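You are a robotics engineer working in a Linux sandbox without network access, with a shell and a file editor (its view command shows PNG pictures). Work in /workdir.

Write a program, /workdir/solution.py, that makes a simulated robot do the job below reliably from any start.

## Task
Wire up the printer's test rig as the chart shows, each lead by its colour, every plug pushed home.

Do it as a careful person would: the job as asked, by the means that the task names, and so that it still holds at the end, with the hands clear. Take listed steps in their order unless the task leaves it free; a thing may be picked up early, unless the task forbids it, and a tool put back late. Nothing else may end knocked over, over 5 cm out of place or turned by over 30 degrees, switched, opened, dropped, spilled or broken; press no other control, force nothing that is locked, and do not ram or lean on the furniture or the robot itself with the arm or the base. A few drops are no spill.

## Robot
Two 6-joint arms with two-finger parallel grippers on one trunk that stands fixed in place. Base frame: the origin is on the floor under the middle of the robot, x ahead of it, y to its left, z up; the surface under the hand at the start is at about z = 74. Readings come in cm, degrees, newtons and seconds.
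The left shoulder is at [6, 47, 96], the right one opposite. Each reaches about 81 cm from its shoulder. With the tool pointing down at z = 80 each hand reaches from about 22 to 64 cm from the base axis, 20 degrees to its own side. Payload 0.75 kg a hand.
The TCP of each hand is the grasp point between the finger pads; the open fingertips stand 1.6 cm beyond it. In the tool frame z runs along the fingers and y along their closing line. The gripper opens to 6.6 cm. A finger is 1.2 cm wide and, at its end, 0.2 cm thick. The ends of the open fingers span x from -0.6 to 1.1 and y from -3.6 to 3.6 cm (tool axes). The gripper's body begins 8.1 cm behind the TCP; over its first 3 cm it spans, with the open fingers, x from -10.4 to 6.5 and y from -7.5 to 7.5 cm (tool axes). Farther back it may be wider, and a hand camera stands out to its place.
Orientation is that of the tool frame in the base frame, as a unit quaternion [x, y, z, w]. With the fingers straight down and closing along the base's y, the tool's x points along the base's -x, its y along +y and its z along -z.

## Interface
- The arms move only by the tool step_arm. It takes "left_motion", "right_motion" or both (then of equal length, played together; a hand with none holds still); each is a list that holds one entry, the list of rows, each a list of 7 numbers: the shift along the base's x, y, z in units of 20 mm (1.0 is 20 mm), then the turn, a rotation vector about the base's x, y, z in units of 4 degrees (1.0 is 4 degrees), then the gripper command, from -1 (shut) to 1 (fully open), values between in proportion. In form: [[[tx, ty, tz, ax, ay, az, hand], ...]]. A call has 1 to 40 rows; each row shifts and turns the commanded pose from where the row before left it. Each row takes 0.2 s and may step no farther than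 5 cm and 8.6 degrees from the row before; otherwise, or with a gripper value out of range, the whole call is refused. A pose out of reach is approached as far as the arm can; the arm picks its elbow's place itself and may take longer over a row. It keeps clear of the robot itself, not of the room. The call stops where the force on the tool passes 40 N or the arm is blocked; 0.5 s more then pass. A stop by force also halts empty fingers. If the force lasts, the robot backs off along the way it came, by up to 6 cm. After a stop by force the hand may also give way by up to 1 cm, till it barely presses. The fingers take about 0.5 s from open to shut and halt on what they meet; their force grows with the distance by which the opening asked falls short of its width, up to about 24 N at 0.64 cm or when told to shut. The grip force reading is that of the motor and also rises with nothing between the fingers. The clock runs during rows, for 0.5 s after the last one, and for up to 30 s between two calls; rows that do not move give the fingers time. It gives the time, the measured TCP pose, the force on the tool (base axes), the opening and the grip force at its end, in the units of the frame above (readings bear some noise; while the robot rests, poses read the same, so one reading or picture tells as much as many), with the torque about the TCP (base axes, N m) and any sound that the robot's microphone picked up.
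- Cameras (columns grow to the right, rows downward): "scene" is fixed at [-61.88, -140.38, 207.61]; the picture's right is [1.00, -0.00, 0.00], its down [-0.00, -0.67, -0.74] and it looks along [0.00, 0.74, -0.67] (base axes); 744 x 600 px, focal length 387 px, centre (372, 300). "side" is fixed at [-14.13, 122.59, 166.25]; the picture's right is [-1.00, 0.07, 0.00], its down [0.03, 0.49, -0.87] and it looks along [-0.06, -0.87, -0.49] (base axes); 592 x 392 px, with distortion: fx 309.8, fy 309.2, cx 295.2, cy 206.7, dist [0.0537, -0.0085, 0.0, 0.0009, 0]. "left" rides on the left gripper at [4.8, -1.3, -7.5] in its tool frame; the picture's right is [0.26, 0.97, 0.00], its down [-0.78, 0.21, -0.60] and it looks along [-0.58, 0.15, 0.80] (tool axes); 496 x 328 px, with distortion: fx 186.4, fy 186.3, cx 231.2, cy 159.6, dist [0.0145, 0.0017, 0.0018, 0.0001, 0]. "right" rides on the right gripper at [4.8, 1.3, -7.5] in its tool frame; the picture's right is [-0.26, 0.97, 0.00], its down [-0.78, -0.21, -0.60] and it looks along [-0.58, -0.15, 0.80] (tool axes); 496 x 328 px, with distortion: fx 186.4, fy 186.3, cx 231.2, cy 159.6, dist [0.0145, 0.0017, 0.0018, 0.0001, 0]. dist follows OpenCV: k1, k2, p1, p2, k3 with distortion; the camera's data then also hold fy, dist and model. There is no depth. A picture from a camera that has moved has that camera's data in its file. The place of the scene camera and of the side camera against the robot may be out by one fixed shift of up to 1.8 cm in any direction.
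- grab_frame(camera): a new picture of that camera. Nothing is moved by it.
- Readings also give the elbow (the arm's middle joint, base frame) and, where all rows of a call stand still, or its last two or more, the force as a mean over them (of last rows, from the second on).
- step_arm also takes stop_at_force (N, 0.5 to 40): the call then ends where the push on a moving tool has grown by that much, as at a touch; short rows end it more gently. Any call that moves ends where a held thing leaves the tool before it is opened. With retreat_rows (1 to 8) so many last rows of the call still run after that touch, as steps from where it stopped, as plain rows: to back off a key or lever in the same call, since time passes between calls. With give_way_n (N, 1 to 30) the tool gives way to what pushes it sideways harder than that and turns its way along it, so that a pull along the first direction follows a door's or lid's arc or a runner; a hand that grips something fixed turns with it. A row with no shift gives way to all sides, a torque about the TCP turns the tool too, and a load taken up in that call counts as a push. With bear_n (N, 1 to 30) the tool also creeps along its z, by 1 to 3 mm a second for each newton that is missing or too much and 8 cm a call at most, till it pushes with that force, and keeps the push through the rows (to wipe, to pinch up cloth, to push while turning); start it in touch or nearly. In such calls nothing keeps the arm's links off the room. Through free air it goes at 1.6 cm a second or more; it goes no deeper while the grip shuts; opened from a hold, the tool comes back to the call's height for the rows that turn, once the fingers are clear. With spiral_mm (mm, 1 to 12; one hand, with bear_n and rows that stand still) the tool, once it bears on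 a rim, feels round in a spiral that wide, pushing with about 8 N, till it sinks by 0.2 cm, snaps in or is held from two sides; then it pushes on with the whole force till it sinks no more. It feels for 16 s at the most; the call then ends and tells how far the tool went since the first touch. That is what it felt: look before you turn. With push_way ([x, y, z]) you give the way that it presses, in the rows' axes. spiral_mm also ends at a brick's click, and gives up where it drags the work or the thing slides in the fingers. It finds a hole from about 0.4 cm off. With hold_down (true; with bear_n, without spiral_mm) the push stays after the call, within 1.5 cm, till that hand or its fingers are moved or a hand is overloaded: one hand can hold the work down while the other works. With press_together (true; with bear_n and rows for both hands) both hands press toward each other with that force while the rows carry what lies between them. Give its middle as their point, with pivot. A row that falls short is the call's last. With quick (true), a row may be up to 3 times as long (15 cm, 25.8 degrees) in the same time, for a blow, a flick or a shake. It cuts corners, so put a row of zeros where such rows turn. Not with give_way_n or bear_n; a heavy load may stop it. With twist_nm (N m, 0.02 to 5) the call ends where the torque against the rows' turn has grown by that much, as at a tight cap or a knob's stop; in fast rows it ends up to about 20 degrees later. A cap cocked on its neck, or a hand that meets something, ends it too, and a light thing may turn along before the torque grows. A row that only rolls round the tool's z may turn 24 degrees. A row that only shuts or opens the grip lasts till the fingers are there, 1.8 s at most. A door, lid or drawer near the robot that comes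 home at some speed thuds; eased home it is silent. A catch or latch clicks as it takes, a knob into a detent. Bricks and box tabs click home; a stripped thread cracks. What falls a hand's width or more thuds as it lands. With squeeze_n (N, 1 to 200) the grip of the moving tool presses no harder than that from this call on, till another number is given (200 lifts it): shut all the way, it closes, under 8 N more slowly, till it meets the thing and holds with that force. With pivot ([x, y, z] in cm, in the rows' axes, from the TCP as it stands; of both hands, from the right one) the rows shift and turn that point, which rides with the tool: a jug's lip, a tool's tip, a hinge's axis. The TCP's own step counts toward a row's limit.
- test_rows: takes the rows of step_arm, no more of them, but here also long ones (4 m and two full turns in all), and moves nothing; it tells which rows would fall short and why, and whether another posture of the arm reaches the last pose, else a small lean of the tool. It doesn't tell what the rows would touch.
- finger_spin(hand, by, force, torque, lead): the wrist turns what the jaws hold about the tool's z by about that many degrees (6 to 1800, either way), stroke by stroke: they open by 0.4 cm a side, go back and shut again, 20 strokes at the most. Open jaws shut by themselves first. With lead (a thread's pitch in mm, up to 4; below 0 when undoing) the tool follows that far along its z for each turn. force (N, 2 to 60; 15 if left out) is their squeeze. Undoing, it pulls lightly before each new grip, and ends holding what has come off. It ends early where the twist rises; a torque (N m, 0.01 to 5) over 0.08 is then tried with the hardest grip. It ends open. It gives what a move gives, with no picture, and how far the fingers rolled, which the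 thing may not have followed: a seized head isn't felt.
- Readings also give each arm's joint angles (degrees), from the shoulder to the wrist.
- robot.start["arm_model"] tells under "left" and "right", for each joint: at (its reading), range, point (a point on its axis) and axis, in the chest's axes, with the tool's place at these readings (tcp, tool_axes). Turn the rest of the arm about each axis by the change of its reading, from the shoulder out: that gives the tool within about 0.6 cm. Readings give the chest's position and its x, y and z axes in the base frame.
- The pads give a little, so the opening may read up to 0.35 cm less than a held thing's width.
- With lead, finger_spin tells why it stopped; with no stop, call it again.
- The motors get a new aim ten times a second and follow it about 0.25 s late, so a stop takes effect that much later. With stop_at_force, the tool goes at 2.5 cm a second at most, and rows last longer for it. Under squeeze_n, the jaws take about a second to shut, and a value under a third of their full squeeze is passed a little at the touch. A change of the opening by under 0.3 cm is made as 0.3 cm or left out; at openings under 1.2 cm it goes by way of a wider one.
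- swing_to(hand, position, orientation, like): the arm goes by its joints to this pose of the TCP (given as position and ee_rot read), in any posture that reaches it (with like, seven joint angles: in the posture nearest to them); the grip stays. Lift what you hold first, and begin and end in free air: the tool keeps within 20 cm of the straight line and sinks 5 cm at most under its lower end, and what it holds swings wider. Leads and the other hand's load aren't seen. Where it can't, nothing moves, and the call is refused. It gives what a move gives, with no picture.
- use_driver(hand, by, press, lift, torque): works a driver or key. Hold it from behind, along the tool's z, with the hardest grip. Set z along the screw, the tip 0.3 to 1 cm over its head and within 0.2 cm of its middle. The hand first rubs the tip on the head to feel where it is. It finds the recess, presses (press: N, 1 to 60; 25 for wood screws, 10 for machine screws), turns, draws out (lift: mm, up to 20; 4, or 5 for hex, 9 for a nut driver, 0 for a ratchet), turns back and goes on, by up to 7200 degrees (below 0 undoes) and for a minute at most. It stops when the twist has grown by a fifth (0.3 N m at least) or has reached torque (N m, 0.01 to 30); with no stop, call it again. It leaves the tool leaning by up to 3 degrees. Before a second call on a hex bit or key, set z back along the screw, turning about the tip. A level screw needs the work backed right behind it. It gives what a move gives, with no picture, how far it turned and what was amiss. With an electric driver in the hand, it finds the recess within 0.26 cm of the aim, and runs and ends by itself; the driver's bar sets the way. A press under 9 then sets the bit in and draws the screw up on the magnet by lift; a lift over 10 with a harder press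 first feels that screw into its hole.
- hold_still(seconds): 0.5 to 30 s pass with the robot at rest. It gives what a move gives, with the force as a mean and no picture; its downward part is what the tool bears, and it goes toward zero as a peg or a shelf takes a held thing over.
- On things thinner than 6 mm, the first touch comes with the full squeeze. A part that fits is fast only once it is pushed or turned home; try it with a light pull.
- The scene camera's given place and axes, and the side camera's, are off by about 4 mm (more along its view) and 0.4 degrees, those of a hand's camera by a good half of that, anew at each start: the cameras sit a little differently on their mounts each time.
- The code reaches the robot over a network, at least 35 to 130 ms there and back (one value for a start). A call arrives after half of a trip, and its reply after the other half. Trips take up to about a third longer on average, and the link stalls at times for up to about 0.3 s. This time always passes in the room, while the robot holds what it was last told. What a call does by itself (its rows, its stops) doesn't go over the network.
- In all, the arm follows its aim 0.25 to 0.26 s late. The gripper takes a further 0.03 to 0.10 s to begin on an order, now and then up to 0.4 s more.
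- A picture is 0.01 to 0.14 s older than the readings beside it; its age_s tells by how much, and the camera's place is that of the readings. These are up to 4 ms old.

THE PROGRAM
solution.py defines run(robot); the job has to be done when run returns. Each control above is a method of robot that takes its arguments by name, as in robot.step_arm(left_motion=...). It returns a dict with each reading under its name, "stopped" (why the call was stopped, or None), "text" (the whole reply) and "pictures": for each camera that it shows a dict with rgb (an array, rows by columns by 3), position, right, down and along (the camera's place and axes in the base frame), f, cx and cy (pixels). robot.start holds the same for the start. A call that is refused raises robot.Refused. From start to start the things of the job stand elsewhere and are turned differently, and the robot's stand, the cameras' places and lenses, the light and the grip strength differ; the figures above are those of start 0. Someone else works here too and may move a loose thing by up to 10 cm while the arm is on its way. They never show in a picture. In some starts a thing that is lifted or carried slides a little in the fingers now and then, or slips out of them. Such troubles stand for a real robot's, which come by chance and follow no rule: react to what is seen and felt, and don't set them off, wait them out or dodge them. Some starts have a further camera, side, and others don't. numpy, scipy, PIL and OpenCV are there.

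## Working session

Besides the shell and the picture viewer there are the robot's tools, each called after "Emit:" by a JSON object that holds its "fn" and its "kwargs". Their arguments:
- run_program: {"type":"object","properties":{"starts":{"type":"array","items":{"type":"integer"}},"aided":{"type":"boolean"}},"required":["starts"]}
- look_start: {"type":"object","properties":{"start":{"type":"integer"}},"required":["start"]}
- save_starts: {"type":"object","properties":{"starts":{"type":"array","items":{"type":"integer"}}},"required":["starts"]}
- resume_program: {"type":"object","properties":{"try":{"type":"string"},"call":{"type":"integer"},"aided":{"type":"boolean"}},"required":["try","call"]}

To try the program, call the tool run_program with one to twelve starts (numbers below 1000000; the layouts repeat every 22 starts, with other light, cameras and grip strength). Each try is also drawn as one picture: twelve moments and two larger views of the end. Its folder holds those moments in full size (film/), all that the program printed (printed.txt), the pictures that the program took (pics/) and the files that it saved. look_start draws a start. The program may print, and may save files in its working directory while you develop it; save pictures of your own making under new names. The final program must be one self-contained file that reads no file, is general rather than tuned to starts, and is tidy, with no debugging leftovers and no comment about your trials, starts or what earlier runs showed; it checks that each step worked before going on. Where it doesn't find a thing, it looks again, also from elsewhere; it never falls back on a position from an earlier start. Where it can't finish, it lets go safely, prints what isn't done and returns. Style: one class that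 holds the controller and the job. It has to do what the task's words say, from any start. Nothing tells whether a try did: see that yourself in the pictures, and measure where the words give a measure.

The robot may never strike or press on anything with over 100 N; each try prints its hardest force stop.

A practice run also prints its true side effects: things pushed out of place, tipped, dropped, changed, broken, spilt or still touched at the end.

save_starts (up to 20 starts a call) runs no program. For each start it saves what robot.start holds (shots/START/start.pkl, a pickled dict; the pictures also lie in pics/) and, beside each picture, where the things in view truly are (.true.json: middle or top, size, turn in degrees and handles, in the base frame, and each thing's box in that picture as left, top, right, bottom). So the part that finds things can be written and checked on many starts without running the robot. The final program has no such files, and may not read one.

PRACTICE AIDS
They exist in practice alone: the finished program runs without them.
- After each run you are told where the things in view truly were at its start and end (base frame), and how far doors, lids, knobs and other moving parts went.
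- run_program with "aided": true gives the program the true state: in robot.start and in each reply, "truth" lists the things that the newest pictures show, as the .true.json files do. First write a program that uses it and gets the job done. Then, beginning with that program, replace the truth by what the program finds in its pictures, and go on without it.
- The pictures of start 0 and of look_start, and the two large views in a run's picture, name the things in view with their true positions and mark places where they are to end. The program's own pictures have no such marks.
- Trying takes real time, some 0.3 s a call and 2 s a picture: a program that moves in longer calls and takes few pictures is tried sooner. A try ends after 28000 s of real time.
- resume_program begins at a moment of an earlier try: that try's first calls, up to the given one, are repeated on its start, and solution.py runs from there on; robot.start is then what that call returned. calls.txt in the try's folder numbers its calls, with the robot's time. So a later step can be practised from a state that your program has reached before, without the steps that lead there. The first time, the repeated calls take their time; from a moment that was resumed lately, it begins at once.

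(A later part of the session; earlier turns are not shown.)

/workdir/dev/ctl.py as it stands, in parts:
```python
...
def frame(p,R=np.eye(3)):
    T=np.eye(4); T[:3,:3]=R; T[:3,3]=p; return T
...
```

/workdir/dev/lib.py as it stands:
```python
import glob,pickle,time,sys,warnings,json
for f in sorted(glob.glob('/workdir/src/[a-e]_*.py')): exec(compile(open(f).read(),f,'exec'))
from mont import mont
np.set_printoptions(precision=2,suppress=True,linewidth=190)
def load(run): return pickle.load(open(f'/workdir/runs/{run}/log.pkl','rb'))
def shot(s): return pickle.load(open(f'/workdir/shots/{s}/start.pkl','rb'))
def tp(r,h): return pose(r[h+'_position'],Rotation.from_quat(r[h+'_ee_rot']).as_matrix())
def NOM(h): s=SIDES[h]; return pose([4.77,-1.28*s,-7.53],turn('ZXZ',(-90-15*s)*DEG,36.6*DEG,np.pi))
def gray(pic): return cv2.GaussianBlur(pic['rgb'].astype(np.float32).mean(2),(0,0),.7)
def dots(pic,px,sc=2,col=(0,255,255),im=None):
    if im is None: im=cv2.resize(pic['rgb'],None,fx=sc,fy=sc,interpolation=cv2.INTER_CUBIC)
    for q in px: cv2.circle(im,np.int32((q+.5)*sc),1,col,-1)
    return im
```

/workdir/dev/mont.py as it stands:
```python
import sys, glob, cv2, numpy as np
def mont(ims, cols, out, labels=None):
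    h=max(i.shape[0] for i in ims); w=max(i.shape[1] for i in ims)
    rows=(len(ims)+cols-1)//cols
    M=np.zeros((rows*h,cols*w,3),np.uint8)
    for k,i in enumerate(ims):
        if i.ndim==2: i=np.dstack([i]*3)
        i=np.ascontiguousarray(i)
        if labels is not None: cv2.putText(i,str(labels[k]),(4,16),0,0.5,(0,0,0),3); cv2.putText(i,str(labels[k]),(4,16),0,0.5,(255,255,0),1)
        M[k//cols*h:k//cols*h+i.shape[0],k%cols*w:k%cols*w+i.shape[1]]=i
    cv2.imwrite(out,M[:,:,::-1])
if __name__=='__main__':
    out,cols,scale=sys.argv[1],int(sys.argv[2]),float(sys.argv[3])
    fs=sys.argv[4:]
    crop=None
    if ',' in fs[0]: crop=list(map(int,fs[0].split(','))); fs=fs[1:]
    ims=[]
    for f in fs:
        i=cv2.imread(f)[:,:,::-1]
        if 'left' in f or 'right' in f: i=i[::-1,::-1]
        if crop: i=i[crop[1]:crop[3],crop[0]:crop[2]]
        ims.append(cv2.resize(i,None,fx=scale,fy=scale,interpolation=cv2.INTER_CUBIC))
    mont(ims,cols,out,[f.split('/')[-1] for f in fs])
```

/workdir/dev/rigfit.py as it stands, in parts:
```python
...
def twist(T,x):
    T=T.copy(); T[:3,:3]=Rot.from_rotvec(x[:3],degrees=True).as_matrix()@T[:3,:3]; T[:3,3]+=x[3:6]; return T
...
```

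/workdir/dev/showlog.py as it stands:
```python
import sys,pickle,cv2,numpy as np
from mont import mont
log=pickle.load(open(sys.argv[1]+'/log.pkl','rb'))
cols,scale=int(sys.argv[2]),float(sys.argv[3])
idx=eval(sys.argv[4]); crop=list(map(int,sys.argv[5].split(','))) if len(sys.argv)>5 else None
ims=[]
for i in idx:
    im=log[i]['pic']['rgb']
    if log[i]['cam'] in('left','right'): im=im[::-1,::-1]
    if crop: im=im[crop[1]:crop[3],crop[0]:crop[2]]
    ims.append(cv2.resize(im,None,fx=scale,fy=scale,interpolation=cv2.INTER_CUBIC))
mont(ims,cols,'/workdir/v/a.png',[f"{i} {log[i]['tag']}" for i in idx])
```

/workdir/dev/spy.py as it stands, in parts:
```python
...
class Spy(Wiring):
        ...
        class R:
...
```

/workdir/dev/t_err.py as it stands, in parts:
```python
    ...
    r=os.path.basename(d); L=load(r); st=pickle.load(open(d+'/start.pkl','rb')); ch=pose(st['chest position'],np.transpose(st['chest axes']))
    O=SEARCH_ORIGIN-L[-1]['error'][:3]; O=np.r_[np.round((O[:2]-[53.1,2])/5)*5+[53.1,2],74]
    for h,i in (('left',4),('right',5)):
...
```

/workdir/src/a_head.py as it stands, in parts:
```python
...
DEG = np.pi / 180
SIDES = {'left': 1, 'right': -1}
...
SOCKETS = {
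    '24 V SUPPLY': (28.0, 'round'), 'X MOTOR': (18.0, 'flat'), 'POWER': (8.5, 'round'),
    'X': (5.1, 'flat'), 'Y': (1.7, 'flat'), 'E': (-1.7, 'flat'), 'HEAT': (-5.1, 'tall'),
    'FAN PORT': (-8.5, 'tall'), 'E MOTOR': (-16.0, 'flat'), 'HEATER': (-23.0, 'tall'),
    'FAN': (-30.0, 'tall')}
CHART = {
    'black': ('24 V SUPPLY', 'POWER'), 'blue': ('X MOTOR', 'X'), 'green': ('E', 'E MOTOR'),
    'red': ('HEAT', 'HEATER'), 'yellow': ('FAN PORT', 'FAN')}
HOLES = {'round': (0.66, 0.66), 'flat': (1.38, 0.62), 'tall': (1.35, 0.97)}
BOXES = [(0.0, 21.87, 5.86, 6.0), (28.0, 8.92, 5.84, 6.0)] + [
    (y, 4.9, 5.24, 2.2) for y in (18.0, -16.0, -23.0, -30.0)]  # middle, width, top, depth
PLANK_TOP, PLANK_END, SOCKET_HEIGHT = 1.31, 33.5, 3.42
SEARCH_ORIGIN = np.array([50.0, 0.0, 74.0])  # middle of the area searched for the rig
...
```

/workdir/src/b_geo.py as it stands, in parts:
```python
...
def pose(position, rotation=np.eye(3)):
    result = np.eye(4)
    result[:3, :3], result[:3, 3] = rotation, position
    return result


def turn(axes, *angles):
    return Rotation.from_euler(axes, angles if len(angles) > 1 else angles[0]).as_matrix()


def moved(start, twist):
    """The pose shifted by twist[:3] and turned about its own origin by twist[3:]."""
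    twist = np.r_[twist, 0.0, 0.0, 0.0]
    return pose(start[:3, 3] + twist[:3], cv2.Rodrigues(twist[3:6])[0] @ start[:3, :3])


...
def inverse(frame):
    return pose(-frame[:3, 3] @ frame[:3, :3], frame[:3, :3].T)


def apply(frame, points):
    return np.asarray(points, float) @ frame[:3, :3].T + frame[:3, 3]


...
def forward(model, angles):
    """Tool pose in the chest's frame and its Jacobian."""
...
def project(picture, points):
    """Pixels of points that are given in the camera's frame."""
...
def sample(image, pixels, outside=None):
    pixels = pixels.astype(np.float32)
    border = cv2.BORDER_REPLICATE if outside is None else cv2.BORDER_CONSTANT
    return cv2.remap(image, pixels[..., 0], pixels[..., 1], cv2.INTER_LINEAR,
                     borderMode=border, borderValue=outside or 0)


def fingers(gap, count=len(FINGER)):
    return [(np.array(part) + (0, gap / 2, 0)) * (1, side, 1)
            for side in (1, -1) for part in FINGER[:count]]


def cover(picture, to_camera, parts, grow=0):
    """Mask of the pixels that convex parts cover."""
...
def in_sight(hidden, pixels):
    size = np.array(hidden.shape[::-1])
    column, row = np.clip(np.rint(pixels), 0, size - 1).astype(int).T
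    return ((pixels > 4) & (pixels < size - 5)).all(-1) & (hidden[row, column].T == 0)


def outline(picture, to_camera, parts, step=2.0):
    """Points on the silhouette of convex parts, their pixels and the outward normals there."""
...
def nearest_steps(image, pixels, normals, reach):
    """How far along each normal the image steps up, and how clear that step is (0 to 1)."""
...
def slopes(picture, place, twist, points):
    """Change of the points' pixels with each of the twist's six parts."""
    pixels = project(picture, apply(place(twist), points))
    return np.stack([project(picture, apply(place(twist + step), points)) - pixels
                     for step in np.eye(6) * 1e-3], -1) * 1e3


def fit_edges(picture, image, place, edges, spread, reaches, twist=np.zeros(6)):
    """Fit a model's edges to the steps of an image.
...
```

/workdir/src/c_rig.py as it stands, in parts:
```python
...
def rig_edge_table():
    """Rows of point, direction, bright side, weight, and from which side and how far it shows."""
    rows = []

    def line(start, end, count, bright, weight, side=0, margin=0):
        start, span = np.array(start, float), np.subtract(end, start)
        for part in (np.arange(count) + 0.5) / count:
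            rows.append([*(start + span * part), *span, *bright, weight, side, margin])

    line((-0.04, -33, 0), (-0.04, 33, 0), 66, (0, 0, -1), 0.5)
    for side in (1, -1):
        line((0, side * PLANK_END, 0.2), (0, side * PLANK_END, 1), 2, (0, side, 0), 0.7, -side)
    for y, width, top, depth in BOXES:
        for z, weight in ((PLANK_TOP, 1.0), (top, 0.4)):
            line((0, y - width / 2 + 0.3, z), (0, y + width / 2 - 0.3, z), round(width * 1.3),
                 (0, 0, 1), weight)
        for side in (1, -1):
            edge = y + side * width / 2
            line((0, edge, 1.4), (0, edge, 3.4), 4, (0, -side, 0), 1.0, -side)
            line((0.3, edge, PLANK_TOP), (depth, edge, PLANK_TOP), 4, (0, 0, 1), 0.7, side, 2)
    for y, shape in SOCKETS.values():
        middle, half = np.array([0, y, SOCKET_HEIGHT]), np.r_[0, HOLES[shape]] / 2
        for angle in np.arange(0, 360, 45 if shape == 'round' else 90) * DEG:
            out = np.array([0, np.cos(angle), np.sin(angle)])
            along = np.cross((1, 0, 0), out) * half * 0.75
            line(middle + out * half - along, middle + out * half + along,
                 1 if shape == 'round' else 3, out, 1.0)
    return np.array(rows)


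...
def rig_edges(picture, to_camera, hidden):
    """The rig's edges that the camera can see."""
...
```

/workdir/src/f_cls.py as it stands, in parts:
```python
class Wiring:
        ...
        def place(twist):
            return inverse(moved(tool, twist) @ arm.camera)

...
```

```bash
cd /workdir; head -c 2600 runs/010_start11/printed.txt; echo; head -c 2400 runs/011_start8/printed.txt; cd dev; python3 t_err.py | head -28
```

```text
   [0] find r [-16.9  -28.83  21.05] fit 0.85 177 [ -2.7  -13.54   1.14] [-0.2 -0.4  6.5]
   [1] find l [-16.67   8.51  20.2 ] fit 0.96 197 [0.7  7.53 0.45] [-0.9  2.1  0.9]
   [2] find l [-11.02   5.52  12.76] fit 0.04 7 [ 0.05 -0.08  0.27] [ 1.1 -0.  -0.4]
   [3] find r [-11.27 -26.3   12.85] fit 0.10 12 [-0.3  -0.02 -0.35] [-0.3 -0.2  0.2]
   [4] fingers l [-14.03  13.72   7.42] fit 0.84 29 [-0.13  0.33 -0.85] [ 2.7  0.2 -0.7]
   [5] fingers r [-14.25 -34.75   8.2 ] fit 0.00 0 [0. 0. 0.] [0. 0. 0.]
   [6] survey l [-15.03  25.72  15.62] fit 0.19 15 [0.29 0.24 0.  ] [ 0.5 -0.1  0.2]
   [7] survey r [-15.3  -11.49  14.54] fit 0.21 22 [ 0.1  -0.16 -0.29] [-1.  -0.9 -0.2]
   [8] survey l [-14.88  12.68  14.54] fit 0.92 76 [ 0.27  0.03 -0.01] [ 0.1  0.  -0.2]
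   [9] survey r [-15.01 -23.46  14.44] fit 0.81 78 [-0.36 -0.31 -0.78] [-1.2  0.4  0.1]
   [10] survey l [-15.2    0.89  14.54] fit 0.19 23 [ 0.4  -0.07  0.2 ] [-0.3 -0.6  0.1]
   [11] survey r [-14.42 -36.25  15.72] fit 0.81 35 [ 0.6  -0.15  0.24] [-0.4 -0.9  0.1]
   [12] above l [-6.34 15.26  5.41] fit 0.72 46 [-0.28 -0.27 -0.58] [-0.1 -0.8  0.1]
   [13] above l [-13.18  12.98   6.13] fit 0.84 61 [ 0.05 -0.07 -0.05] [ 0.   0.5 -0.7]
   [14] above l [-4.91 10.92  5.5 ] fit 0.87 42 [-0.14 -0.25 -0.42] [-0.5  0.6  0.4]
   [15] above l [-10.25   9.3    5.95] fit 0.83 59 [ 0.23  0.18 -0.05] [0.4 0.6 0. ]
   [16] above l [-12.73  -4.16   5.86] fit 0.81 61 [-1.05  0.33 -0.15] [-0.9  0.4  1.3]
   [17] above l [-12.26  -5.54   5.74] fit 0.87 74 [-0.44 -0.06  0.1 ] [-0.2 -0.  -0.3]
   [18] above r [ -5.49 -15.56   4.34] fit 0.12 7 [-0.25 -0.43  0.04] [-0.8 -0.4 -0.1]
   [19] above r [ -6.22 -20.49   5.45] fit 0.21 14 [-0.21  0.4  -0.21] [0.7 0.3 0.4]
   [20] above r [-12.29 -23.9    6.4 ] fit 0.12 5 [ 0.2  -0.47 -0.13] [-1.2 -0.3 -0.5]
   [21] above r [-11.39 -28.79   5.73] fit 0.84 37 [-0.51  0.3  -0.41] [0.2 0.7 0.8]
rig [54.34 10.53 73.56] -1.2465505753482689
                                                                                                                                                                                                                                                                                                                                                                                                                                                                                                                                                                                                                                                                                   
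   [0] find r [-14.15 -15.33  19.87] fit 0.67 160 [-2.45 -8.05  0.83] [ 0.5 -0.6  5.7]
   [1] find l [-16.72  13.45  20.31] fit 0.96 179 [-2.56 -1.75  0.58] [ 2.   1.3 -0.7]
   [2] find l [-11.46  14.18  12.81] fit 0.96 133 [-0.29  0.18 -0.12] [-0.   0.3 -0.1]
   [3] find r [-11.55 -18.61  12.45] fit 0.61 92 [-0.55  1.67 -0.01] [ 0.  -0.2  5.1]
   [4] fingers l [-13.74  21.84   8.33] fit 0.97 36 [ 0.29 -0.03  0.19] [ 0.5 -0.2  0. ]
   [5] fingers r [-13.74 -26.14   7.99] fit 0.96 54 [-0.84  0.88 -1.28] [-0.2 -1.8  3.5]
   [6] survey l [-14.91  29.72  15.42] fit 1.00 53 [0.02 0.04 0.08] [0.1 0.  0. ]
   [7] survey r [-15.34  -6.86  14.59] fit 0.99 125 [-0.5   1.37 -0.44] [ 0.4 -0.8  3.9]
   [8] survey l [-14.96  17.03  14.65] fit 0.98 84 [-0.    0.04  0.01] [-0.1  0.2 -0. ]
   [9] survey r [-14.96 -19.    15.18] fit 0.97 98 [-0.59  0.95 -0.65] [ 0.5 -1.7  4.9]
   [10] survey l [-15.16   4.92  14.69] fit 0.96 105 [-0.04  0.02  0.04] [-0.   0.2 -0.1]
   [11] survey r [-14.92 -31.99  15.47] fit 0.97 62 [-0.04  1.05 -0.39] [-1.  -0.5  4.3]
   [12] above l [-7.21 26.64  5.98] fit 0.94 19 [-0.23  0.13 -0.13] [ 0.1  0.4 -0. ]
   [13] above l [-9.44 22.26  6.  ] fit 0.97 44 [-0.16  0.04 -0.13] [-0.5  0.4  0.1]
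   [14] above l [-14.97   9.86   6.01] fit 0.89 40 [-0.24 -0.18 -0.04] [ 0.2  0.1 -0.3]
   [15] above l [-14.04   5.05   6.06] fit 0.97 42 [-0.06  0.04  0.03] [ 0.1  0.1 -0. ]
   [16] above l [-5.79  4.41  5.83] fit 0.93 64 [ 0.01  0.08 -0.14] [ 0.2  0.6 -0. ]
   [17] above r [-7.24 -6.86  5.59] fit 0.72 66 [-1.34  1.25 -0.35] [0.6 0.4 7.1]
   [18] above r [ -7.11 -11.91   6.13] fit 0.76 62 [-1.21  1.49 -0.39] [-0.2  0.8  5.9]
   [19] above r [ -6.24 -21.49   6.13] fit 0.79 46 [-0.88  1.23 -0.49] [-0.4 -0.8  5.2]
   [20] above r [ -4.72 -26.33   6.06] fit 0.87 35 [-0.74  1.24 -0.51] [-1.  -0.7  4.4]
rig [52.02  2.04 73.11] 0.03776222795080341
                                                                                                                                                                                                                                                                                                                                                                                                                                                                                                                                                010_start1 left [48.1 -8.  74. ] [-0.01 -0.    0.01]
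010_start1 right [48.1 -8.  74. ] [-0.01 -0.02 -0.04]
010_start10 left [53.1 -3.  74. ] [ 0.01  0.01 -0.06]
010_start10 right [53.1 -3.  74. ] [ 0.    0.02 -0.04]
010_start11 left [53.1 12.  74. ] [ 0.07 -0.02 -0.19]
010_start11 right [53.1 12.  74. ] [-0.07 -0.08  0.12]
010_start13 left [53.1  2.  74. ] [-0.04  0.02  0.03]
010_start13 right [53.1  2.  74. ] [-0.14 -0.28  0.43]
010_start19 left [53.1  2.  74. ] [-0.01  0.06 -0.  ]
010_start19 right [53.1  2.  74. ] [ 0.   -0.02 -0.06]
010_start7 left [53.1 12.  74. ] [ 0.05  0.07 -0.13]
010_start7 right [53.1 12.  74. ] [-0.01 -0.   -0.02]
011_start12 left [48.1 -3.  74. ] [ 0.02 -0.02 -0.07]
011_start12 right [48.1 -3.  74. ] [-0.06 -0.23  0.23]
011_start14 left [53.1 12.  74. ] [-0.04  0.06  0.06]
011_start14 right [53.1 12.  74. ] [-0.06 -0.01  0.11]
011_start17 left [53.1  2.  74. ] [ 0.02  0.01 -0.04]
011_start17 right [53.1  2.  74. ] [ 0.04  0.03 -0.15]
011_start18 left [53.1  2.  74. ] [-0.02  0.03  0.  ]
011_start18 right [53.1  2.  74. ] [-0.01 -0.01 -0.03]
011_start2 left [48.1  7.  74. ] [ 0.05  0.02 -0.15]
011_start2 right [48.1  7.  74. ] [ 0.08  0.04 -0.18]
011_start4 left [53.1  7.  74. ] [ 0.02 -0.   -0.08]
011_start4 right [53.1  7.  74. ] [-0.01  0.21 -0.08]
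011_start6 left [53.1  2.  74. ] [-0.    0.03  0.  ]
011_start6 right [53.1  2.  74. ] [ 0.01  0.02 -0.05]
011_start8 left [53.1  2.  74. ] [-0.03  0.06  0.06]
011_start8 right [53.1  2.  74. ] [ 0.   -0.02 -0.03]
```

```bash
cd /workdir/dev; cat > t_ba.py <<'E'
from lib import *
import os
D=pickle.load(open('err.pkl','rb')); CAL=pickle.load(open('cal.pkl','rb')); U=np.r_[1,1,1,DEG,DEG,DEG]
def group(p):
    x,y,z=p
    if z<.01: return 0
    if abs(z-PLANK_TOP)<.001: return 1 if x<.01 else 2
    if z>5: return 4 if abs(y)<12 else 5 if y>22 else 6
    if min(abs(y-s[0]) for s in SOCKETS.values())<.8: return 3
    return 7
names=['plank bottom','box bottom','box side bottom','holes','top ctl','top supply','top small','verticals']; G=16
H=np.zeros((G,G)); b=np.zeros(G)
for r in sorted({k[0] for k in D}):
    if r=='010_start11': continue
    L=load(r); rows=[]; n=G+4+2*13+6*sum(len(D[r,h]) for h in SIDES); pr=np.r_[np.full(G,1e3),1,1,.03,.3*DEG]; 
    for h in SIDES: pr=np.r_[pr,np.array([.5,.3,.3,1.6,1.1,2.2])*DEG,U*[.08,.08,.15,.15,.15,.15],.3]
    pr=np.r_[pr,np.tile(U*[.03,.03,.03,.07,.07,.07],(n-len(pr))//6)]; A=np.diag(pr**-2.); B=np.zeros(n); o=G+30
    for a,h in enumerate(SIDES):
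        for v in D[r,h]:
            l=L[v['k']]; X=CAL[r,v['k']][0]; pic=l['pic']; T=moved(v['R'],v['e']); hid=cover(pic,inverse(X),fingers(l['gap']),4); place=lambda t:inverse(moved(T,t)@X)
            p,px,nr,w=rig_edges(pic,place(np.zeros(6)),hid); f,c=nearest_steps(gray(pic),px,nr,2); J=np.einsum('nk,nkj->nj',nr,slopes(pic,place,np.zeros(6),p))
            M=np.zeros((len(p),n)); g=np.array([group(q) for q in p]); M[np.arange(len(p)),2*g]=-J[:,0]; M[np.arange(len(p)),2*g+1]=-J[:,2]
            t=v['R'][:3,3]; M[:,G:G+3]=J[:,:3]; M[:,G+3]=J@(-t[1],t[0],0,0,0,1); M[:,G+4+13*a:G+17+13*a]=np.c_[J@v['J'],J@np.kron(np.eye(2),T[:3,:3]),np.ones(len(p))]; M[:,o:o+6]=J; o+=6
            tr=4*w*c/(1+(f*2)**2); A+=M.T@(M*tr[:,None]); B+=M.T@(tr*(f+J@v['e']))
    S=np.linalg.solve(A[G:,G:],np.c_[A[G:,:G],B[G:]]); H+=A[:G,:G]-A[:G,G:]@S[:,:G]; b+=B[:G]-A[:G,G:]@S[:,G]
for free in ([0,2,3,5,7,8,9,10,11,12,13,14],[0,3,5,7,9,11,13],[0,1,3,5,7,9,11,13]):
    pr=np.full(G,1e-4); pr[free]=.5; C=np.linalg.inv(H+np.diag(pr**-2)); x=C@b; print('gain',x@b)
    for i,nm in enumerate(names): print(nm,x[2*i:2*i+2].round(3),np.sqrt(np.diag(C))[2*i:2*i+2]*10)
E
python3 t_ba.py
```

```text
gain 3924.6382706351965
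plank bottom [ 0.11 -0.  ] [0.1 0. ]
box bottom [ 0.03 -0.01] [0.08 0.09]
box side bottom [ 0.   -0.02] [0.   0.11]
holes [-0.   -0.04] [0.   0.09]
top ctl [-0.06 -0.07] [0.14 0.12]
top supply [-0.01 -0.09] [0.3  0.21]
top small [-0.   -0.07] [0.18 0.15]
verticals [ 0.07 -0.  ] [0.04 0.  ]
gain 3599.3172011553224
plank bottom [ 0.1 -0. ] [0.1 0. ]
box bottom [ 0. -0.] [0.   0.08]
box side bottom [ 0.   -0.01] [0.  0.1]
holes [-0.   -0.05] [0.   0.08]
top ctl [-0.   -0.11] [0.   0.09]
top supply [-0.  -0.1] [0.  0.1]
top small [-0.   -0.08] [0.   0.09]
verticals [0. 0.] [0. 0.]
gain 3616.057261632761
plank bottom [ 0.1  -0.13] [0.1  0.31]
box bottom [ 0.   -0.12] [0.  0.3]
box side bottom [ 0.   -0.13] [0.   0.31]
holes [-0.   -0.17] [0.  0.3]
top ctl [-0.   -0.22] [0.  0.3]
top supply [-0.   -0.22] [0.   0.29]
top small [-0.  -0.2] [0.  0.3]
verticals [0. 0.] [0. 0.]
```

```bash
cd /workdir; python3 - <<'E'
import re
s=open('src/a_head.py').read()
s=s.replace("(0.0, 21.87, 5.86, 6.0), (28.0, 8.92, 5.84, 6.0)","(0.0, 21.87, 5.7, 6.0), (28.0, 8.92, 5.7, 6.0)").replace("(y, 4.9, 5.24, 2.2)","(y, 4.9, 5.1, 2.2)").replace("1.31, 33.5, 3.42","1.25, 33.5, 3.33")
open('src/a_head.py','w').write(s)
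s=open('src/c_rig.py').read().replace("line((-0.04, -33, 0), (-0.04, 33, 0)","line((0, -33, 0), (0, 33, 0)")
open('src/c_rig.py','w').write(s)
E
cd dev; sed -i "s/for free in .*/for free in ([3,5,7,9,11,13],[0,3,5,6,7,9,11,13]):/" t_ba.py; python3 t_err.py >/dev/null; python3 t_ba.py; sed -i "s/^D=pickle.load(open('err.pkl','rb'))/D=pickle.load(open('err.pkl','rb')); D={k:v for k,v in D.items() if v and k[0]!='010_start11'}/" t_err2.py;  python3 t_err2.py "[(['off','tool','base'],['base','tool']),(['off','tool','base'],[])]"
```

```text
gain 69.26124298406376
plank bottom [ 0. -0.] [0. 0.]
box bottom [0. 0.] [0.   0.03]
box side bottom [ 0.   -0.01] [0.   0.06]
holes [-0.   -0.01] [0.   0.02]
top ctl [-0. -0.] [0.   0.04]
top supply [-0.   -0.02] [0.   0.06]
top small [-0.  0.] [0.   0.04]
verticals [0. 0.] [0. 0.]
gain 291.98209414221435
plank bottom [ 0.04 -0.  ] [0.09 0.  ]
box bottom [-0.    0.04] [0.   0.07]
box side bottom [0.   0.05] [0.   0.09]
holes [-0.05  0.06] [0.04 0.08]
top ctl [-0.    0.04] [0.   0.08]
top supply [-0.    0.02] [0.   0.09]
top small [-0.    0.04] [0.   0.08]
verticals [0. 0.] [0. 0.]
240
[ 45.85  25.43  98.38 -17.04  49.85  58.4 ] [11.65 13.84 17.59 15.6  14.85 25.45]
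['off', 'tool', 'base'] ['base', 'tool'] -4723.3 4.341516689693917
   off [0.5  0.11 0.25 1.53 1.07 1.98]
   tool [0.05 0.06 0.17 0.14 0.06 0.31]
   base [0.4  0.12 0.04 0.17 0.16 0.02]
   drift [0.01 0.03 0.01 0.05 0.12 0.04]
  mean base [-0.14  0.45 -0.32  0.14  3.34  0.11] [0.42 0.33 0.18 0.2  0.3  0.37]
  mean tool [ 0.02  0.05 -0.22  0.08 -0.34  0.8 ] [0.06 0.07 0.14 0.13 0.09 1.28]
['off', 'tool', 'base'] [] -4690.8 4.685812530866784
   off [0.49 0.17 0.25 1.54 1.08 1.99]
   tool [0.04 0.07 0.21 0.14 0.08 0.31]
   base [0.41 0.15 0.03 0.17 0.62 0.02]
   drift [0.01 0.03 0.01 0.05 0.13 0.04]
```

```bash
cd /workdir; python3 - <<'E'
s=open('src/a_head.py').read()
s=s.replace("(0.0, 21.87, 5.7, 6.0), (28.0, 8.92, 5.7, 6.0)","(0.0, 21.87, 5.75, 6.0), (28.0, 8.92, 5.75, 6.0)").replace("(y, 4.9, 5.1, 2.2)","(y, 4.9, 5.15, 2.2)").replace("1.25, 33.5, 3.33","1.27, 33.5, 3.4")
open('src/a_head.py','w').write(s)
s=open('src/c_rig.py').read().replace("np.array([0, y, SOCKET_HEIGHT])","np.array([-0.07, y, SOCKET_HEIGHT])")
open('src/c_rig.py','w').write(s)
E
cd dev; python3 t_err.py >/dev/null; python3 t_ba.py;  python3 t_err2.py "[(['off','tool','base'],['base','tool']),(['off','tool','base'],[])]"
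```

```text
gain 227.53775238086124
plank bottom [ 0. -0.] [0. 0.]
box bottom [-0.   -0.01] [0.   0.03]
box side bottom [0.   0.01] [0.   0.06]
holes [ 0.   -0.03] [0.   0.02]
top ctl [-0.   -0.03] [0.   0.04]
top supply [-0.   -0.05] [0.   0.06]
top small [-0.   -0.03] [0.   0.04]
verticals [ 0. -0.] [0. 0.]
gain 241.19026614173683
plank bottom [ 0.03 -0.  ] [0.09 0.  ]
box bottom [-0.    0.02] [0.   0.08]
box side bottom [0.   0.03] [0.   0.09]
holes [ 0.01 -0.01] [0.04 0.08]
top ctl [-0. -0.] [0.   0.08]
top supply [-0.   -0.03] [0.   0.09]
top small [-0. -0.] [0.   0.08]
verticals [0. 0.] [0. 0.]
240
[ 45.85  25.43  98.38 -17.04  49.85  58.4 ] [11.65 13.84 17.59 15.6  14.85 25.45]
['off', 'tool', 'base'] ['base', 'tool'] -4768.2 4.308352824940025
   off [0.5  0.11 0.25 1.54 1.07 1.98]
   tool [0.05 0.06 0.17 0.15 0.05 0.31]
   base [0.4  0.13 0.04 0.17 0.13 0.02]
   drift [0.01 0.03 0.01 0.05 0.13 0.04]
  mean base [-0.38  0.38 -0.03  0.16  3.81  0.06] [0.42 0.33 0.18 0.19 0.28 0.37]
  mean tool [ 0.    0.08 -0.23  0.13 -0.39  0.77] [0.06 0.07 0.14 0.13 0.09 1.28]
['off', 'tool', 'base'] [] -4726.8 4.840091933122612
   off [0.49 0.14 0.25 1.54 1.08 1.99]
   tool [0.05 0.07 0.2  0.14 0.1  0.31]
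   base [0.42 0.15 0.03 0.16 0.74 0.02]
   drift [0.01 0.03 0.01 0.05 0.13 0.03]
```

```bash
cd /workdir; python3 - <<'E'
s=open('src/a_head.py').read()
s=s.replace("(0.0, 21.87, 5.75, 6.0), (28.0, 8.92, 5.75, 6.0)","(0.0, 21.87, 5.72, 6.0), (28.0, 8.92, 5.7, 6.0)").replace("(y, 4.9, 5.15, 2.2)","(y, 4.9, 5.12, 2.2)").replace("1.27, 33.5, 3.4","1.28, 33.5, 3.38")
open('src/a_head.py','w').write(s)
s=open('src/c_rig.py').read().replace("line((0, -33, 0), (0, 33, 0)","line((0.03, -33, 0), (0.03, 33, 0)")
open('src/c_rig.py','w').write(s)
E
cd dev; sed -i "s/O=np.r_\[np.round((O\[:2\]-\[53.1,2\])\/5)\*5+\[53.1,2\],74\]/O=np.r_[np.round((O[:2]-[53.1,2])\/5)*5+[53.15,1.95],74]; O[1]-=5*(r=='010_start11')/" t_err.py; python3 t_err.py >/dev/null; python3 t_ba.py | head -9;  python3 t_err2.py "[(['off','tool','base'],['base','tool'])]"
```

```text
gain 87.15737005112034
plank bottom [ 0. -0.] [0. 0.]
box bottom [-0.    0.01] [0.   0.03]
box side bottom [0.   0.02] [0.   0.06]
holes [0.   0.02] [0.   0.02]
top ctl [-0.    0.03] [0.   0.04]
top supply [-0.    0.02] [0.   0.06]
top small [-0.    0.02] [0.   0.04]
verticals [ 0. -0.] [0. 0.]
240
[ 45.85  25.43  98.38 -17.04  49.85  58.4 ] [11.65 13.84 17.59 15.6  14.85 25.45]
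['off', 'tool', 'base'] ['base', 'tool'] -4746.1 3.6278240227745284
   off [0.5  0.13 0.25 1.54 1.08 1.98]
   tool [0.05 0.06 0.18 0.15 0.05 0.31]
   base [0.4  0.12 0.04 0.17 0.13 0.02]
   drift [0.01 0.03 0.01 0.05 0.12 0.04]
  mean base [ 0.04  0.13 -0.11  0.15  0.12  0.08] [0.42 0.33 0.19 0.19 0.28 0.37]
  mean tool [-0.01  0.09 -0.28  0.12 -0.35  0.77] [0.06 0.07 0.14 0.13 0.09 1.28]
```

```bash
cd /workdir; python3 - <<'E'
s=open('src/a_head.py').read()
s=s.replace("(0.0, 21.87, 5.72, 6.0), (28.0, 8.92, 5.7, 6.0)","(0.0, 21.87, 5.74, 6.0), (28.0, 8.92, 5.74, 6.0)").replace("(y, 4.9, 5.12, 2.2)","(y, 4.9, 5.14, 2.2)").replace("1.28, 33.5, 3.38","1.3, 33.5, 3.4")
open('src/a_head.py','w').write(s)
E
cd dev; python3 t_err.py >/dev/null; python3 - <<'E'
from lib import *
L=load('009_start5'); print([(i,l['tag'],l['cam']) for i,l in enumerate(L)]); print(L[0].keys())
L=load('007_start5'); print([(i,l['tag'],l['cam'][0]) for i,l in enumerate(L)])
E
```

```text
[(0, '', 'right')]
dict_keys(['tag', 'cam', 'pic', 'read'])
[(0, 'above green', 'r'), (1, 'lift green', 'r'), (2, 'front green', 'r'), (3, 'near green', 'r'), (4, 'in green', 'r'), (5, 'out green', 'r'), (6, 'above red', 'r'), (7, 'lift red', 'r'), (8, 'front red', 'r'), (9, 'near red', 'r'), (10, 'in red', 'r'), (11, 'out red', 'r'), (12, 'above red', 'r'), (13, 'lift red', 'r'), (14, 'front red', 'r'), (15, 'near red', 'r'), (16, 'in red', 'r'), (17, 'out red', 'r'), (18, 'above green', 'r'), (19, 'lift green', 'r'), (20, 'front green', 'r'), (21, 'near green', 'r'), (22, 'in green', 'r'), (23, 'out green', 'r'), (24, 'above black', 'l'), (25, 'lift black', 'l'), (26, 'front black', 'l'), (27, 'near black', 'l'), (28, 'in black', 'l'), (29, 'out black', 'l'), (30, 'above blue', 'l'), (31, 'lift blue', 'l'), (32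, 'front blue', 'l'), (33, 'near blue', 'l'), (34, 'in blue', 'l'), (35, 'out blue', 'l'), (36, 'above black', 'l'), (37, 'lift black', 'l'), (38, 'front black', 'l'), (39, 'near black', 'l'), (40, 'in black', 'l'), (41, 'out black', 'l')]
```

```bash
cd /workdir; python3 dev/showlog.py runs/007_start5 5 1.6 "[0,1,2,3,4,6,7,8,9,10,24,25,26,27,28,30,31,32,33,34]" 150,100,350,300
```

```text
(no output)
```

View /workdir/v/a.png

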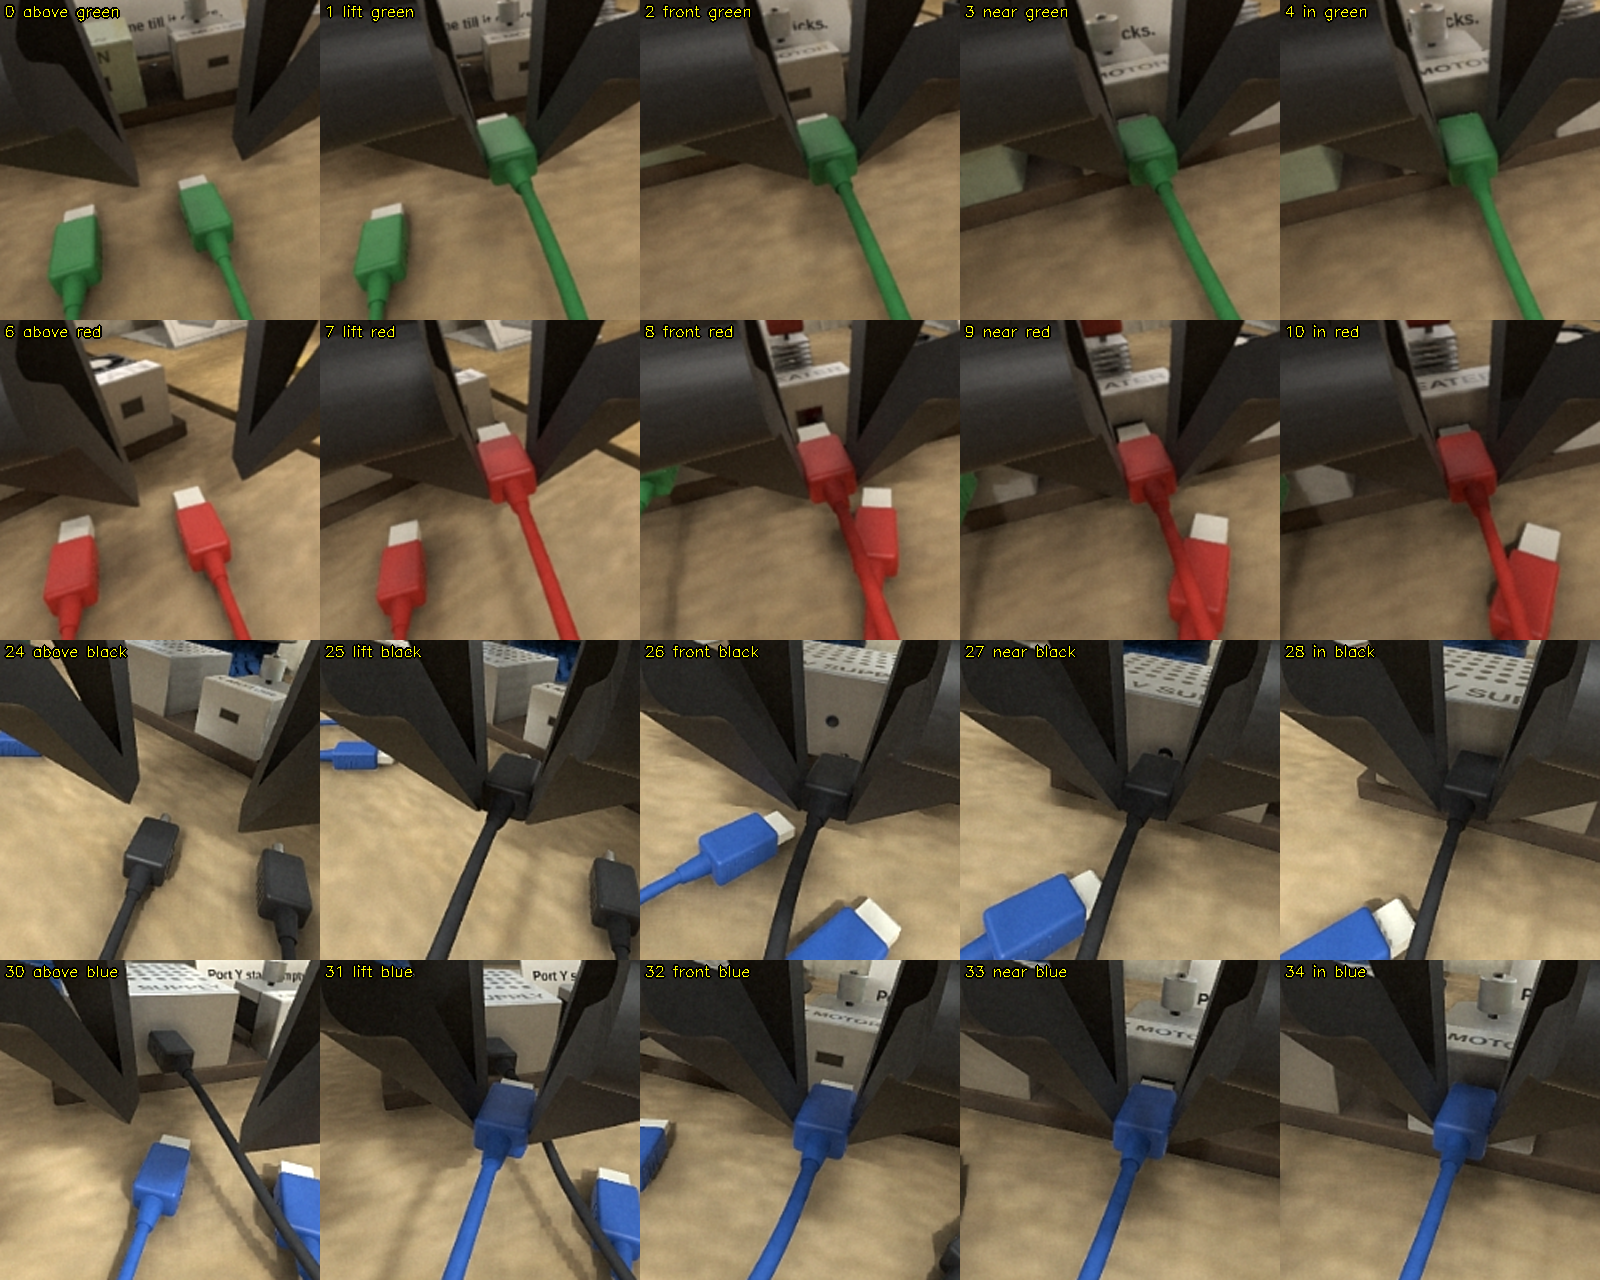

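```bash
cd /workdir/dev; cat >> lib.py <<'E'
def views(sel=lambda r,k,l:True):
    import os
    CAL=pickle.load(open('/workdir/dev/cal.pkl','rb')); D=pickle.load(open('/workdir/dev/err.pkl','rb')); U=np.r_[1,1,1,DEG,DEG,DEG]
    for r in sorted({k[0] for k in CAL}):
        L=load(r); st=pickle.load(open(f'/workdir/runs/{r}/start.pkl','rb')); ch=pose(st['chest position'],np.transpose(st['chest axes']))
        sd=np.r_[np.array([.5,.3,.3,1.6,1.1,2.2])*DEG,U*[.05,.05,.15,.15,.15,.15],.3,.2,.05]; ft=lambda R,J: np.c_[J,np.kron(np.eye(2),R[:3,:3]),np.eye(6)[:,:3]]*sd; co={}
        for h in SIDES:
            V=D[r,h]
            if len(V)<4: continue
            F=np.vstack([ft(v['R'],v['J']) for v in V]); K=F@F.T+np.kron(np.eye(len(V)),np.diag((U*[.03,.03,.03,.07,.1,.07])**2))
            for i,v in enumerate(V): K[6*i:6*i+6,6*i:6*i+6]+=v['P']*2
            co[h]=F.T@np.linalg.solve(K,np.concatenate([v['e'] for v in V]))
        for k,l in enumerate(L):
            h=l['cam']
            if h not in co or not sel(r,k,l): continue
            X,T,O=CAL[r,k]; R,J=forward(st['arm_model'][h],l['q']); R=moved(ch@R,-O); T=moved(R,ft(R,J)@co[h]); O=O-co[h][-3:]*sd[-3:]; P=[]
            for t in l['truth']:
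                if 'plug' in t['name']:
                    c=t['name'].split()[0]; F=pose(np.array(t['centre'])-O,turn('Z',(t['yaw']+90)*DEG))@pose((1.2-t['size'][2]/2,0,0)); P.append((c,F))
            yield SimpleNamespace(run=r,k=k,tag=l['tag'],hand=h,picture=l['pic'],grey=gray(l['pic']),hidden=cover(l['pic'],inverse(X),fingers(l['gap']),4),gap=l['gap'],tool=T,to_camera=inverse(T@X),truth=P,camera=X)
E
cat > t_col.py <<'E'
from lib import *
from collections import defaultdict
S=defaultdict(lambda:defaultdict(list))
g=np.stack(np.meshgrid(np.arange(-22,-1,.5),np.arange(-34,34,.5),[0]),-1).reshape(-1,3)
for v in views(lambda r,k,l:l['tag']=='survey'):
    im=cv2.GaussianBlur(v.picture['rgb'].astype(np.float32),(0,0),1); loc=apply(v.to_camera,g); px=project(v.picture,loc); ok=in_sight(v.hidden,px)&(loc[:,2]>3)
    B=sample(im,px[ok][None])[0]; S[v.run,v.hand]['bench'].append(np.median(B,0))
    for c,F in v.truth:
        px=project(v.picture,apply(v.to_camera@F,[(0,0,.6)]))
        if in_sight(v.hidden,px)[0]: S[v.run,v.hand][c].append(sample(im,px[None])[0,0])
for k,d in S.items(): print(k[0][9:],k[1][0],' '.join(f"{c[:3]}{np.median(d[c],0).astype(int)}" for c in ['bench','yellow','red','green','blue','black'] if c in d))
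E
python3 t_col.py
```

```text
1 l ben[146 128  97] yel[206 175  52] gre[ 71 153  86] blu[ 46  84 155] bla[50 53 54]
1 r ben[144 122  88] yel[182 150  37] red[162  61  51] gre[ 57 122  68] bla[41 40 40]
10 l ben[170 148 112] yel[219 186  86] gre[101 172 111] blu[ 59 105 194] bla[71 71 70]
10 r ben[181 157 115] yel[206 174  59] red[185  83  75] gre[ 81 158  94] bla[66 64 60]
11 l ben[168 143 112] yel[205 167  46] red[158  51  46] blu[ 46  82 159] bla[50 48 50]
11 r ben[136 121  92] yel[143 128  98] red[136 122  95] gre[134 121  93] blu[117 105  85]
13 l ben[218 182 138] yel[241 215 106] gre[130 198 125] blu[ 82 118 195] bla[83 77 73]
13 r ben[254 254 201] yel[254 254 132] red[254 200 175] gre[162 254 158] bla[134 122 114]
19 l ben[241 196 149] yel[254 229 101] gre[137 193 139] blu[ 77 108 181] bla[86 81 81]
19 r ben[215 190 147] yel[254 230  80] red[250 112 109] gre[107 174 100] bla[68 70 72]
7 l ben[186 157 119] yel[229 186  73] gre[ 78 159  90] blu[ 94 119 182] bla[77 75 74]
7 r ben[156 132  97] yel[189 154  53] red[148  59  53] gre[ 67 139  79] bla[80 76 74]
12 l ben[204 170 128] yel[254 206  66] gre[ 91 182 102] blu[ 59  97 175] bla[59 57 57]
12 r ben[190 161 119] yel[222 183  50] red[217  75  66] gre[ 83 170  99] blu[ 58  97 175] bla[58 57 57]
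14 l ben[196 170 127] yel[239 204  63] gre[ 79 170  94] blu[ 62 109 193] bla[66 66 60]
14 r ben[170 147 107] yel[242 206  59] red[174  62  55] gre[ 69 154  82] bla[79 69 39]
17 l ben[157 134 103] yel[180 146  41] gre[ 57 122  66] blu[ 43  73 129] bla[51 51 50]
17 r ben[177 156 119] yel[196 167  51] red[170  70  61] gre[ 73 152  87] bla[59 60 62]
18 l ben[168 149 114] yel[211 182  65] blu[ 49  90 168] bla[40 44 44]
18 r ben[167 149 107] yel[233 201  73] red[158  66  61] gre[ 69 136  82] blu[ 68 109 184]
2 l ben[187 160 121] yel[247 211  85] gre[ 91 158  99] blu[ 80 115 189] bla[82 81 79]
2 r ben[168 144 107] yel[219 189  57] red[196  79  73] gre[ 79 147  90] bla[85 86 86]
4 l ben[171 149 112] yel[172 142  38] blu[ 54  94 170] bla[53 54 55]
4 r ben[148 127  93] yel[133 106  32] red[166  53  44] gre[51 98 57] bla[76 69 58]
6 l ben[152 129  91] yel[195 158  45] gre[ 56 103  60] blu[ 47  81 147] bla[50 48 47]
6 r ben[177 141  99] yel[229 177  39] red[204  61  50] gre[ 50 106  53] bla[59 56 54]
8 l ben[182 158 119] yel[172 143  49] gre[ 97 151 103] blu[ 63  96 170] bla[56 57 57]
```

```bash
cd /workdir; cat > src/d_plug.py <<'E'


# ---------------------------------------------------------------- plugs in a picture

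def block(start, end, width, height, bevel=0.0):
    corners = np.array(list(product((-1, 1), repeat=3)))
    half = np.array([end - start, width, height]) / 2
    return np.vstack([corners * (half - bevel * cut) for cut in 1 - np.eye(3)]) + (
        (start + end) / 2, 0, 0)


def rod(*rings):
    return np.array([(x, radius * np.cos(angle), radius * np.sin(angle))
                     for x, radius in rings for angle in np.arange(0, 360, 30) * DEG])


BODY = block(-1.2, 1.2, 1.6, 1.2, 0.1)
SLEEVE, STUB = rod((-1.2, 0.45), (-2.3, 0.33)), rod((-2.2, 0.25), (-3.4, 0.25))
TIPS = {'round': rod((1.2, 0.275), (2.2, 0.275)), 'flat': block(1.2, 2.1, 1.2, 0.45),
        'tall': block(1.2, 2.5, 1.2, 0.8)}
TIP = {colour: TIPS[SOCKETS[ends[0]][1]] for colour, ends in CHART.items()}
TINTS = {'blue': (1, 0, -1, 160), 'green': (0.75, -1.5, 0.75, 160), 'red': (-1, 1, 0, 160),
         'yellow': (0, -1, 1, 160), 'black': (0.45, 0.35, 0.2, 0)}


def contrast(view, colour):
    """An image in which things of this colour are dark."""
    return np.maximum(cv2.transform(view.rgb, np.float32([TINTS[colour]])), 0)


def fit_plug(view, colour, guess, spread, reaches=(5, 4, 3, 2, 2)):
    """Fit a plug's outline. The guess and the twist's spread are in the rig frame."""
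    def edges(to_camera):
        points, pixels, normals = outline(view.picture, to_camera, [BODY, SLEEVE, STUB])
        keep = (points[:, 0] > -2.2) & in_sight(view.hidden, pixels)
        return points[keep], pixels[keep], normals[keep], np.full(keep.sum(), 0.6)

    fit = fit_edges(view.picture, contrast(view, colour),
                    lambda twist: view.to_camera @ moved(guess, twist), edges, spread, reaches)
    fit.pose = moved(guess, fit.twist)
    return fit
E
cd dev; sed -i "s/grey=gray(l\['pic'\]),hidden/rgb=cv2.GaussianBlur(l['pic']['rgb'].astype(np.float32),(0,0),.7),grey=gray(l['pic']),hidden/" lib.py
cat >> lib.py <<'E'
def plugcrop(v,c,F,half=36,sc=4,parts=None):
    p0=project(v.picture,apply(v.to_camera@F,[(-.3,0,0)]))[0].round().astype(int)-half
    im=cv2.warpAffine(v.picture['rgb'],np.float32([[sc,0,(-p0[0]+.5)*sc-.5],[0,sc,(-p0[1]+.5)*sc-.5]]),(2*half*sc,)*2,flags=cv2.INTER_CUBIC)
    for parts,col in (([BODY,SLEEVE,STUB,TIP[c]],(255,0,255)),([BODY,SLEEVE,STUB],(0,255,255))):
        for q in outline(v.picture,v.to_camera@F,parts)[1]: cv2.circle(im,np.int32((q-p0+.5)*sc),1,col,-1)
    return np.ascontiguousarray(im[::-1,::-1])
E
cat > t_plug.py <<'E'
from lib import *
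from collections import defaultdict
S=np.diag(np.r_[.3,.3,.03,DEG,DEG,6*DEG]**2); ims=defaultdict(list); E=defaultdict(list)
for v in views(lambda r,k,l:l['tag']=='above' and r!='010_start11'):
    for c,F in v.truth:
        loc=apply(v.to_camera@F,[(0,0,0),(2,0,0),(-3,0,0),(0,1,0),(0,-1,0)])
        if in_sight(v.hidden,project(v.picture,loc)).all() and np.linalg.norm(loc[0])<16:
            f=fit_plug(v,c,F,S); E[c].append(np.r_[f.twist[:3]@F[:3,:3],f.twist[5]/DEG,f.share,f.count]); ims[c].append(plugcrop(v,c,f.pose,32))
for c in E: print(c,len(E[c]),np.mean(E[c],0),np.std(E[c],0),np.min(E[c],0))
mont([i for c in ims for i in ims[c][::len(ims[c])//6][:6]],6,'../v/a.png')
E
python3 t_plug.py
```

```text
blue 39 [ 0.2  -0.05 -0.01 -0.26  0.84 57.28] [ 0.3   0.19  0.    1.42  0.16 12.06] [-0.38 -0.34 -0.02 -7.26  0.22 15.  ]
black 40 [ 0.16  0.01 -0.   -0.46  0.79 55.83] [ 0.35  0.19  0.01  1.07  0.18 12.56] [-0.44 -0.32 -0.02 -3.8   0.21 16.  ]
yellow 34 [-0.01 -0.02 -0.01 -0.    0.82 60.5 ] [ 0.36  0.11  0.01  1.78  0.19 13.66] [-0.52 -0.23 -0.02 -2.38  0.08  8.  ]
green 37 [ 0.   -0.07 -0.01 -0.13  0.77 54.54] [ 0.27  0.24  0.01  2.1   0.27 19.2 ] [-0.38 -0.48 -0.02 -7.78  0.12  9.  ]
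red 28 [ 0.08 -0.   -0.01  0.45  0.86 60.14] [ 0.32  0.22  0.    1.54  0.16 11.92] [-0.48 -0.47 -0.02 -0.77  0.21 15.  ]
```

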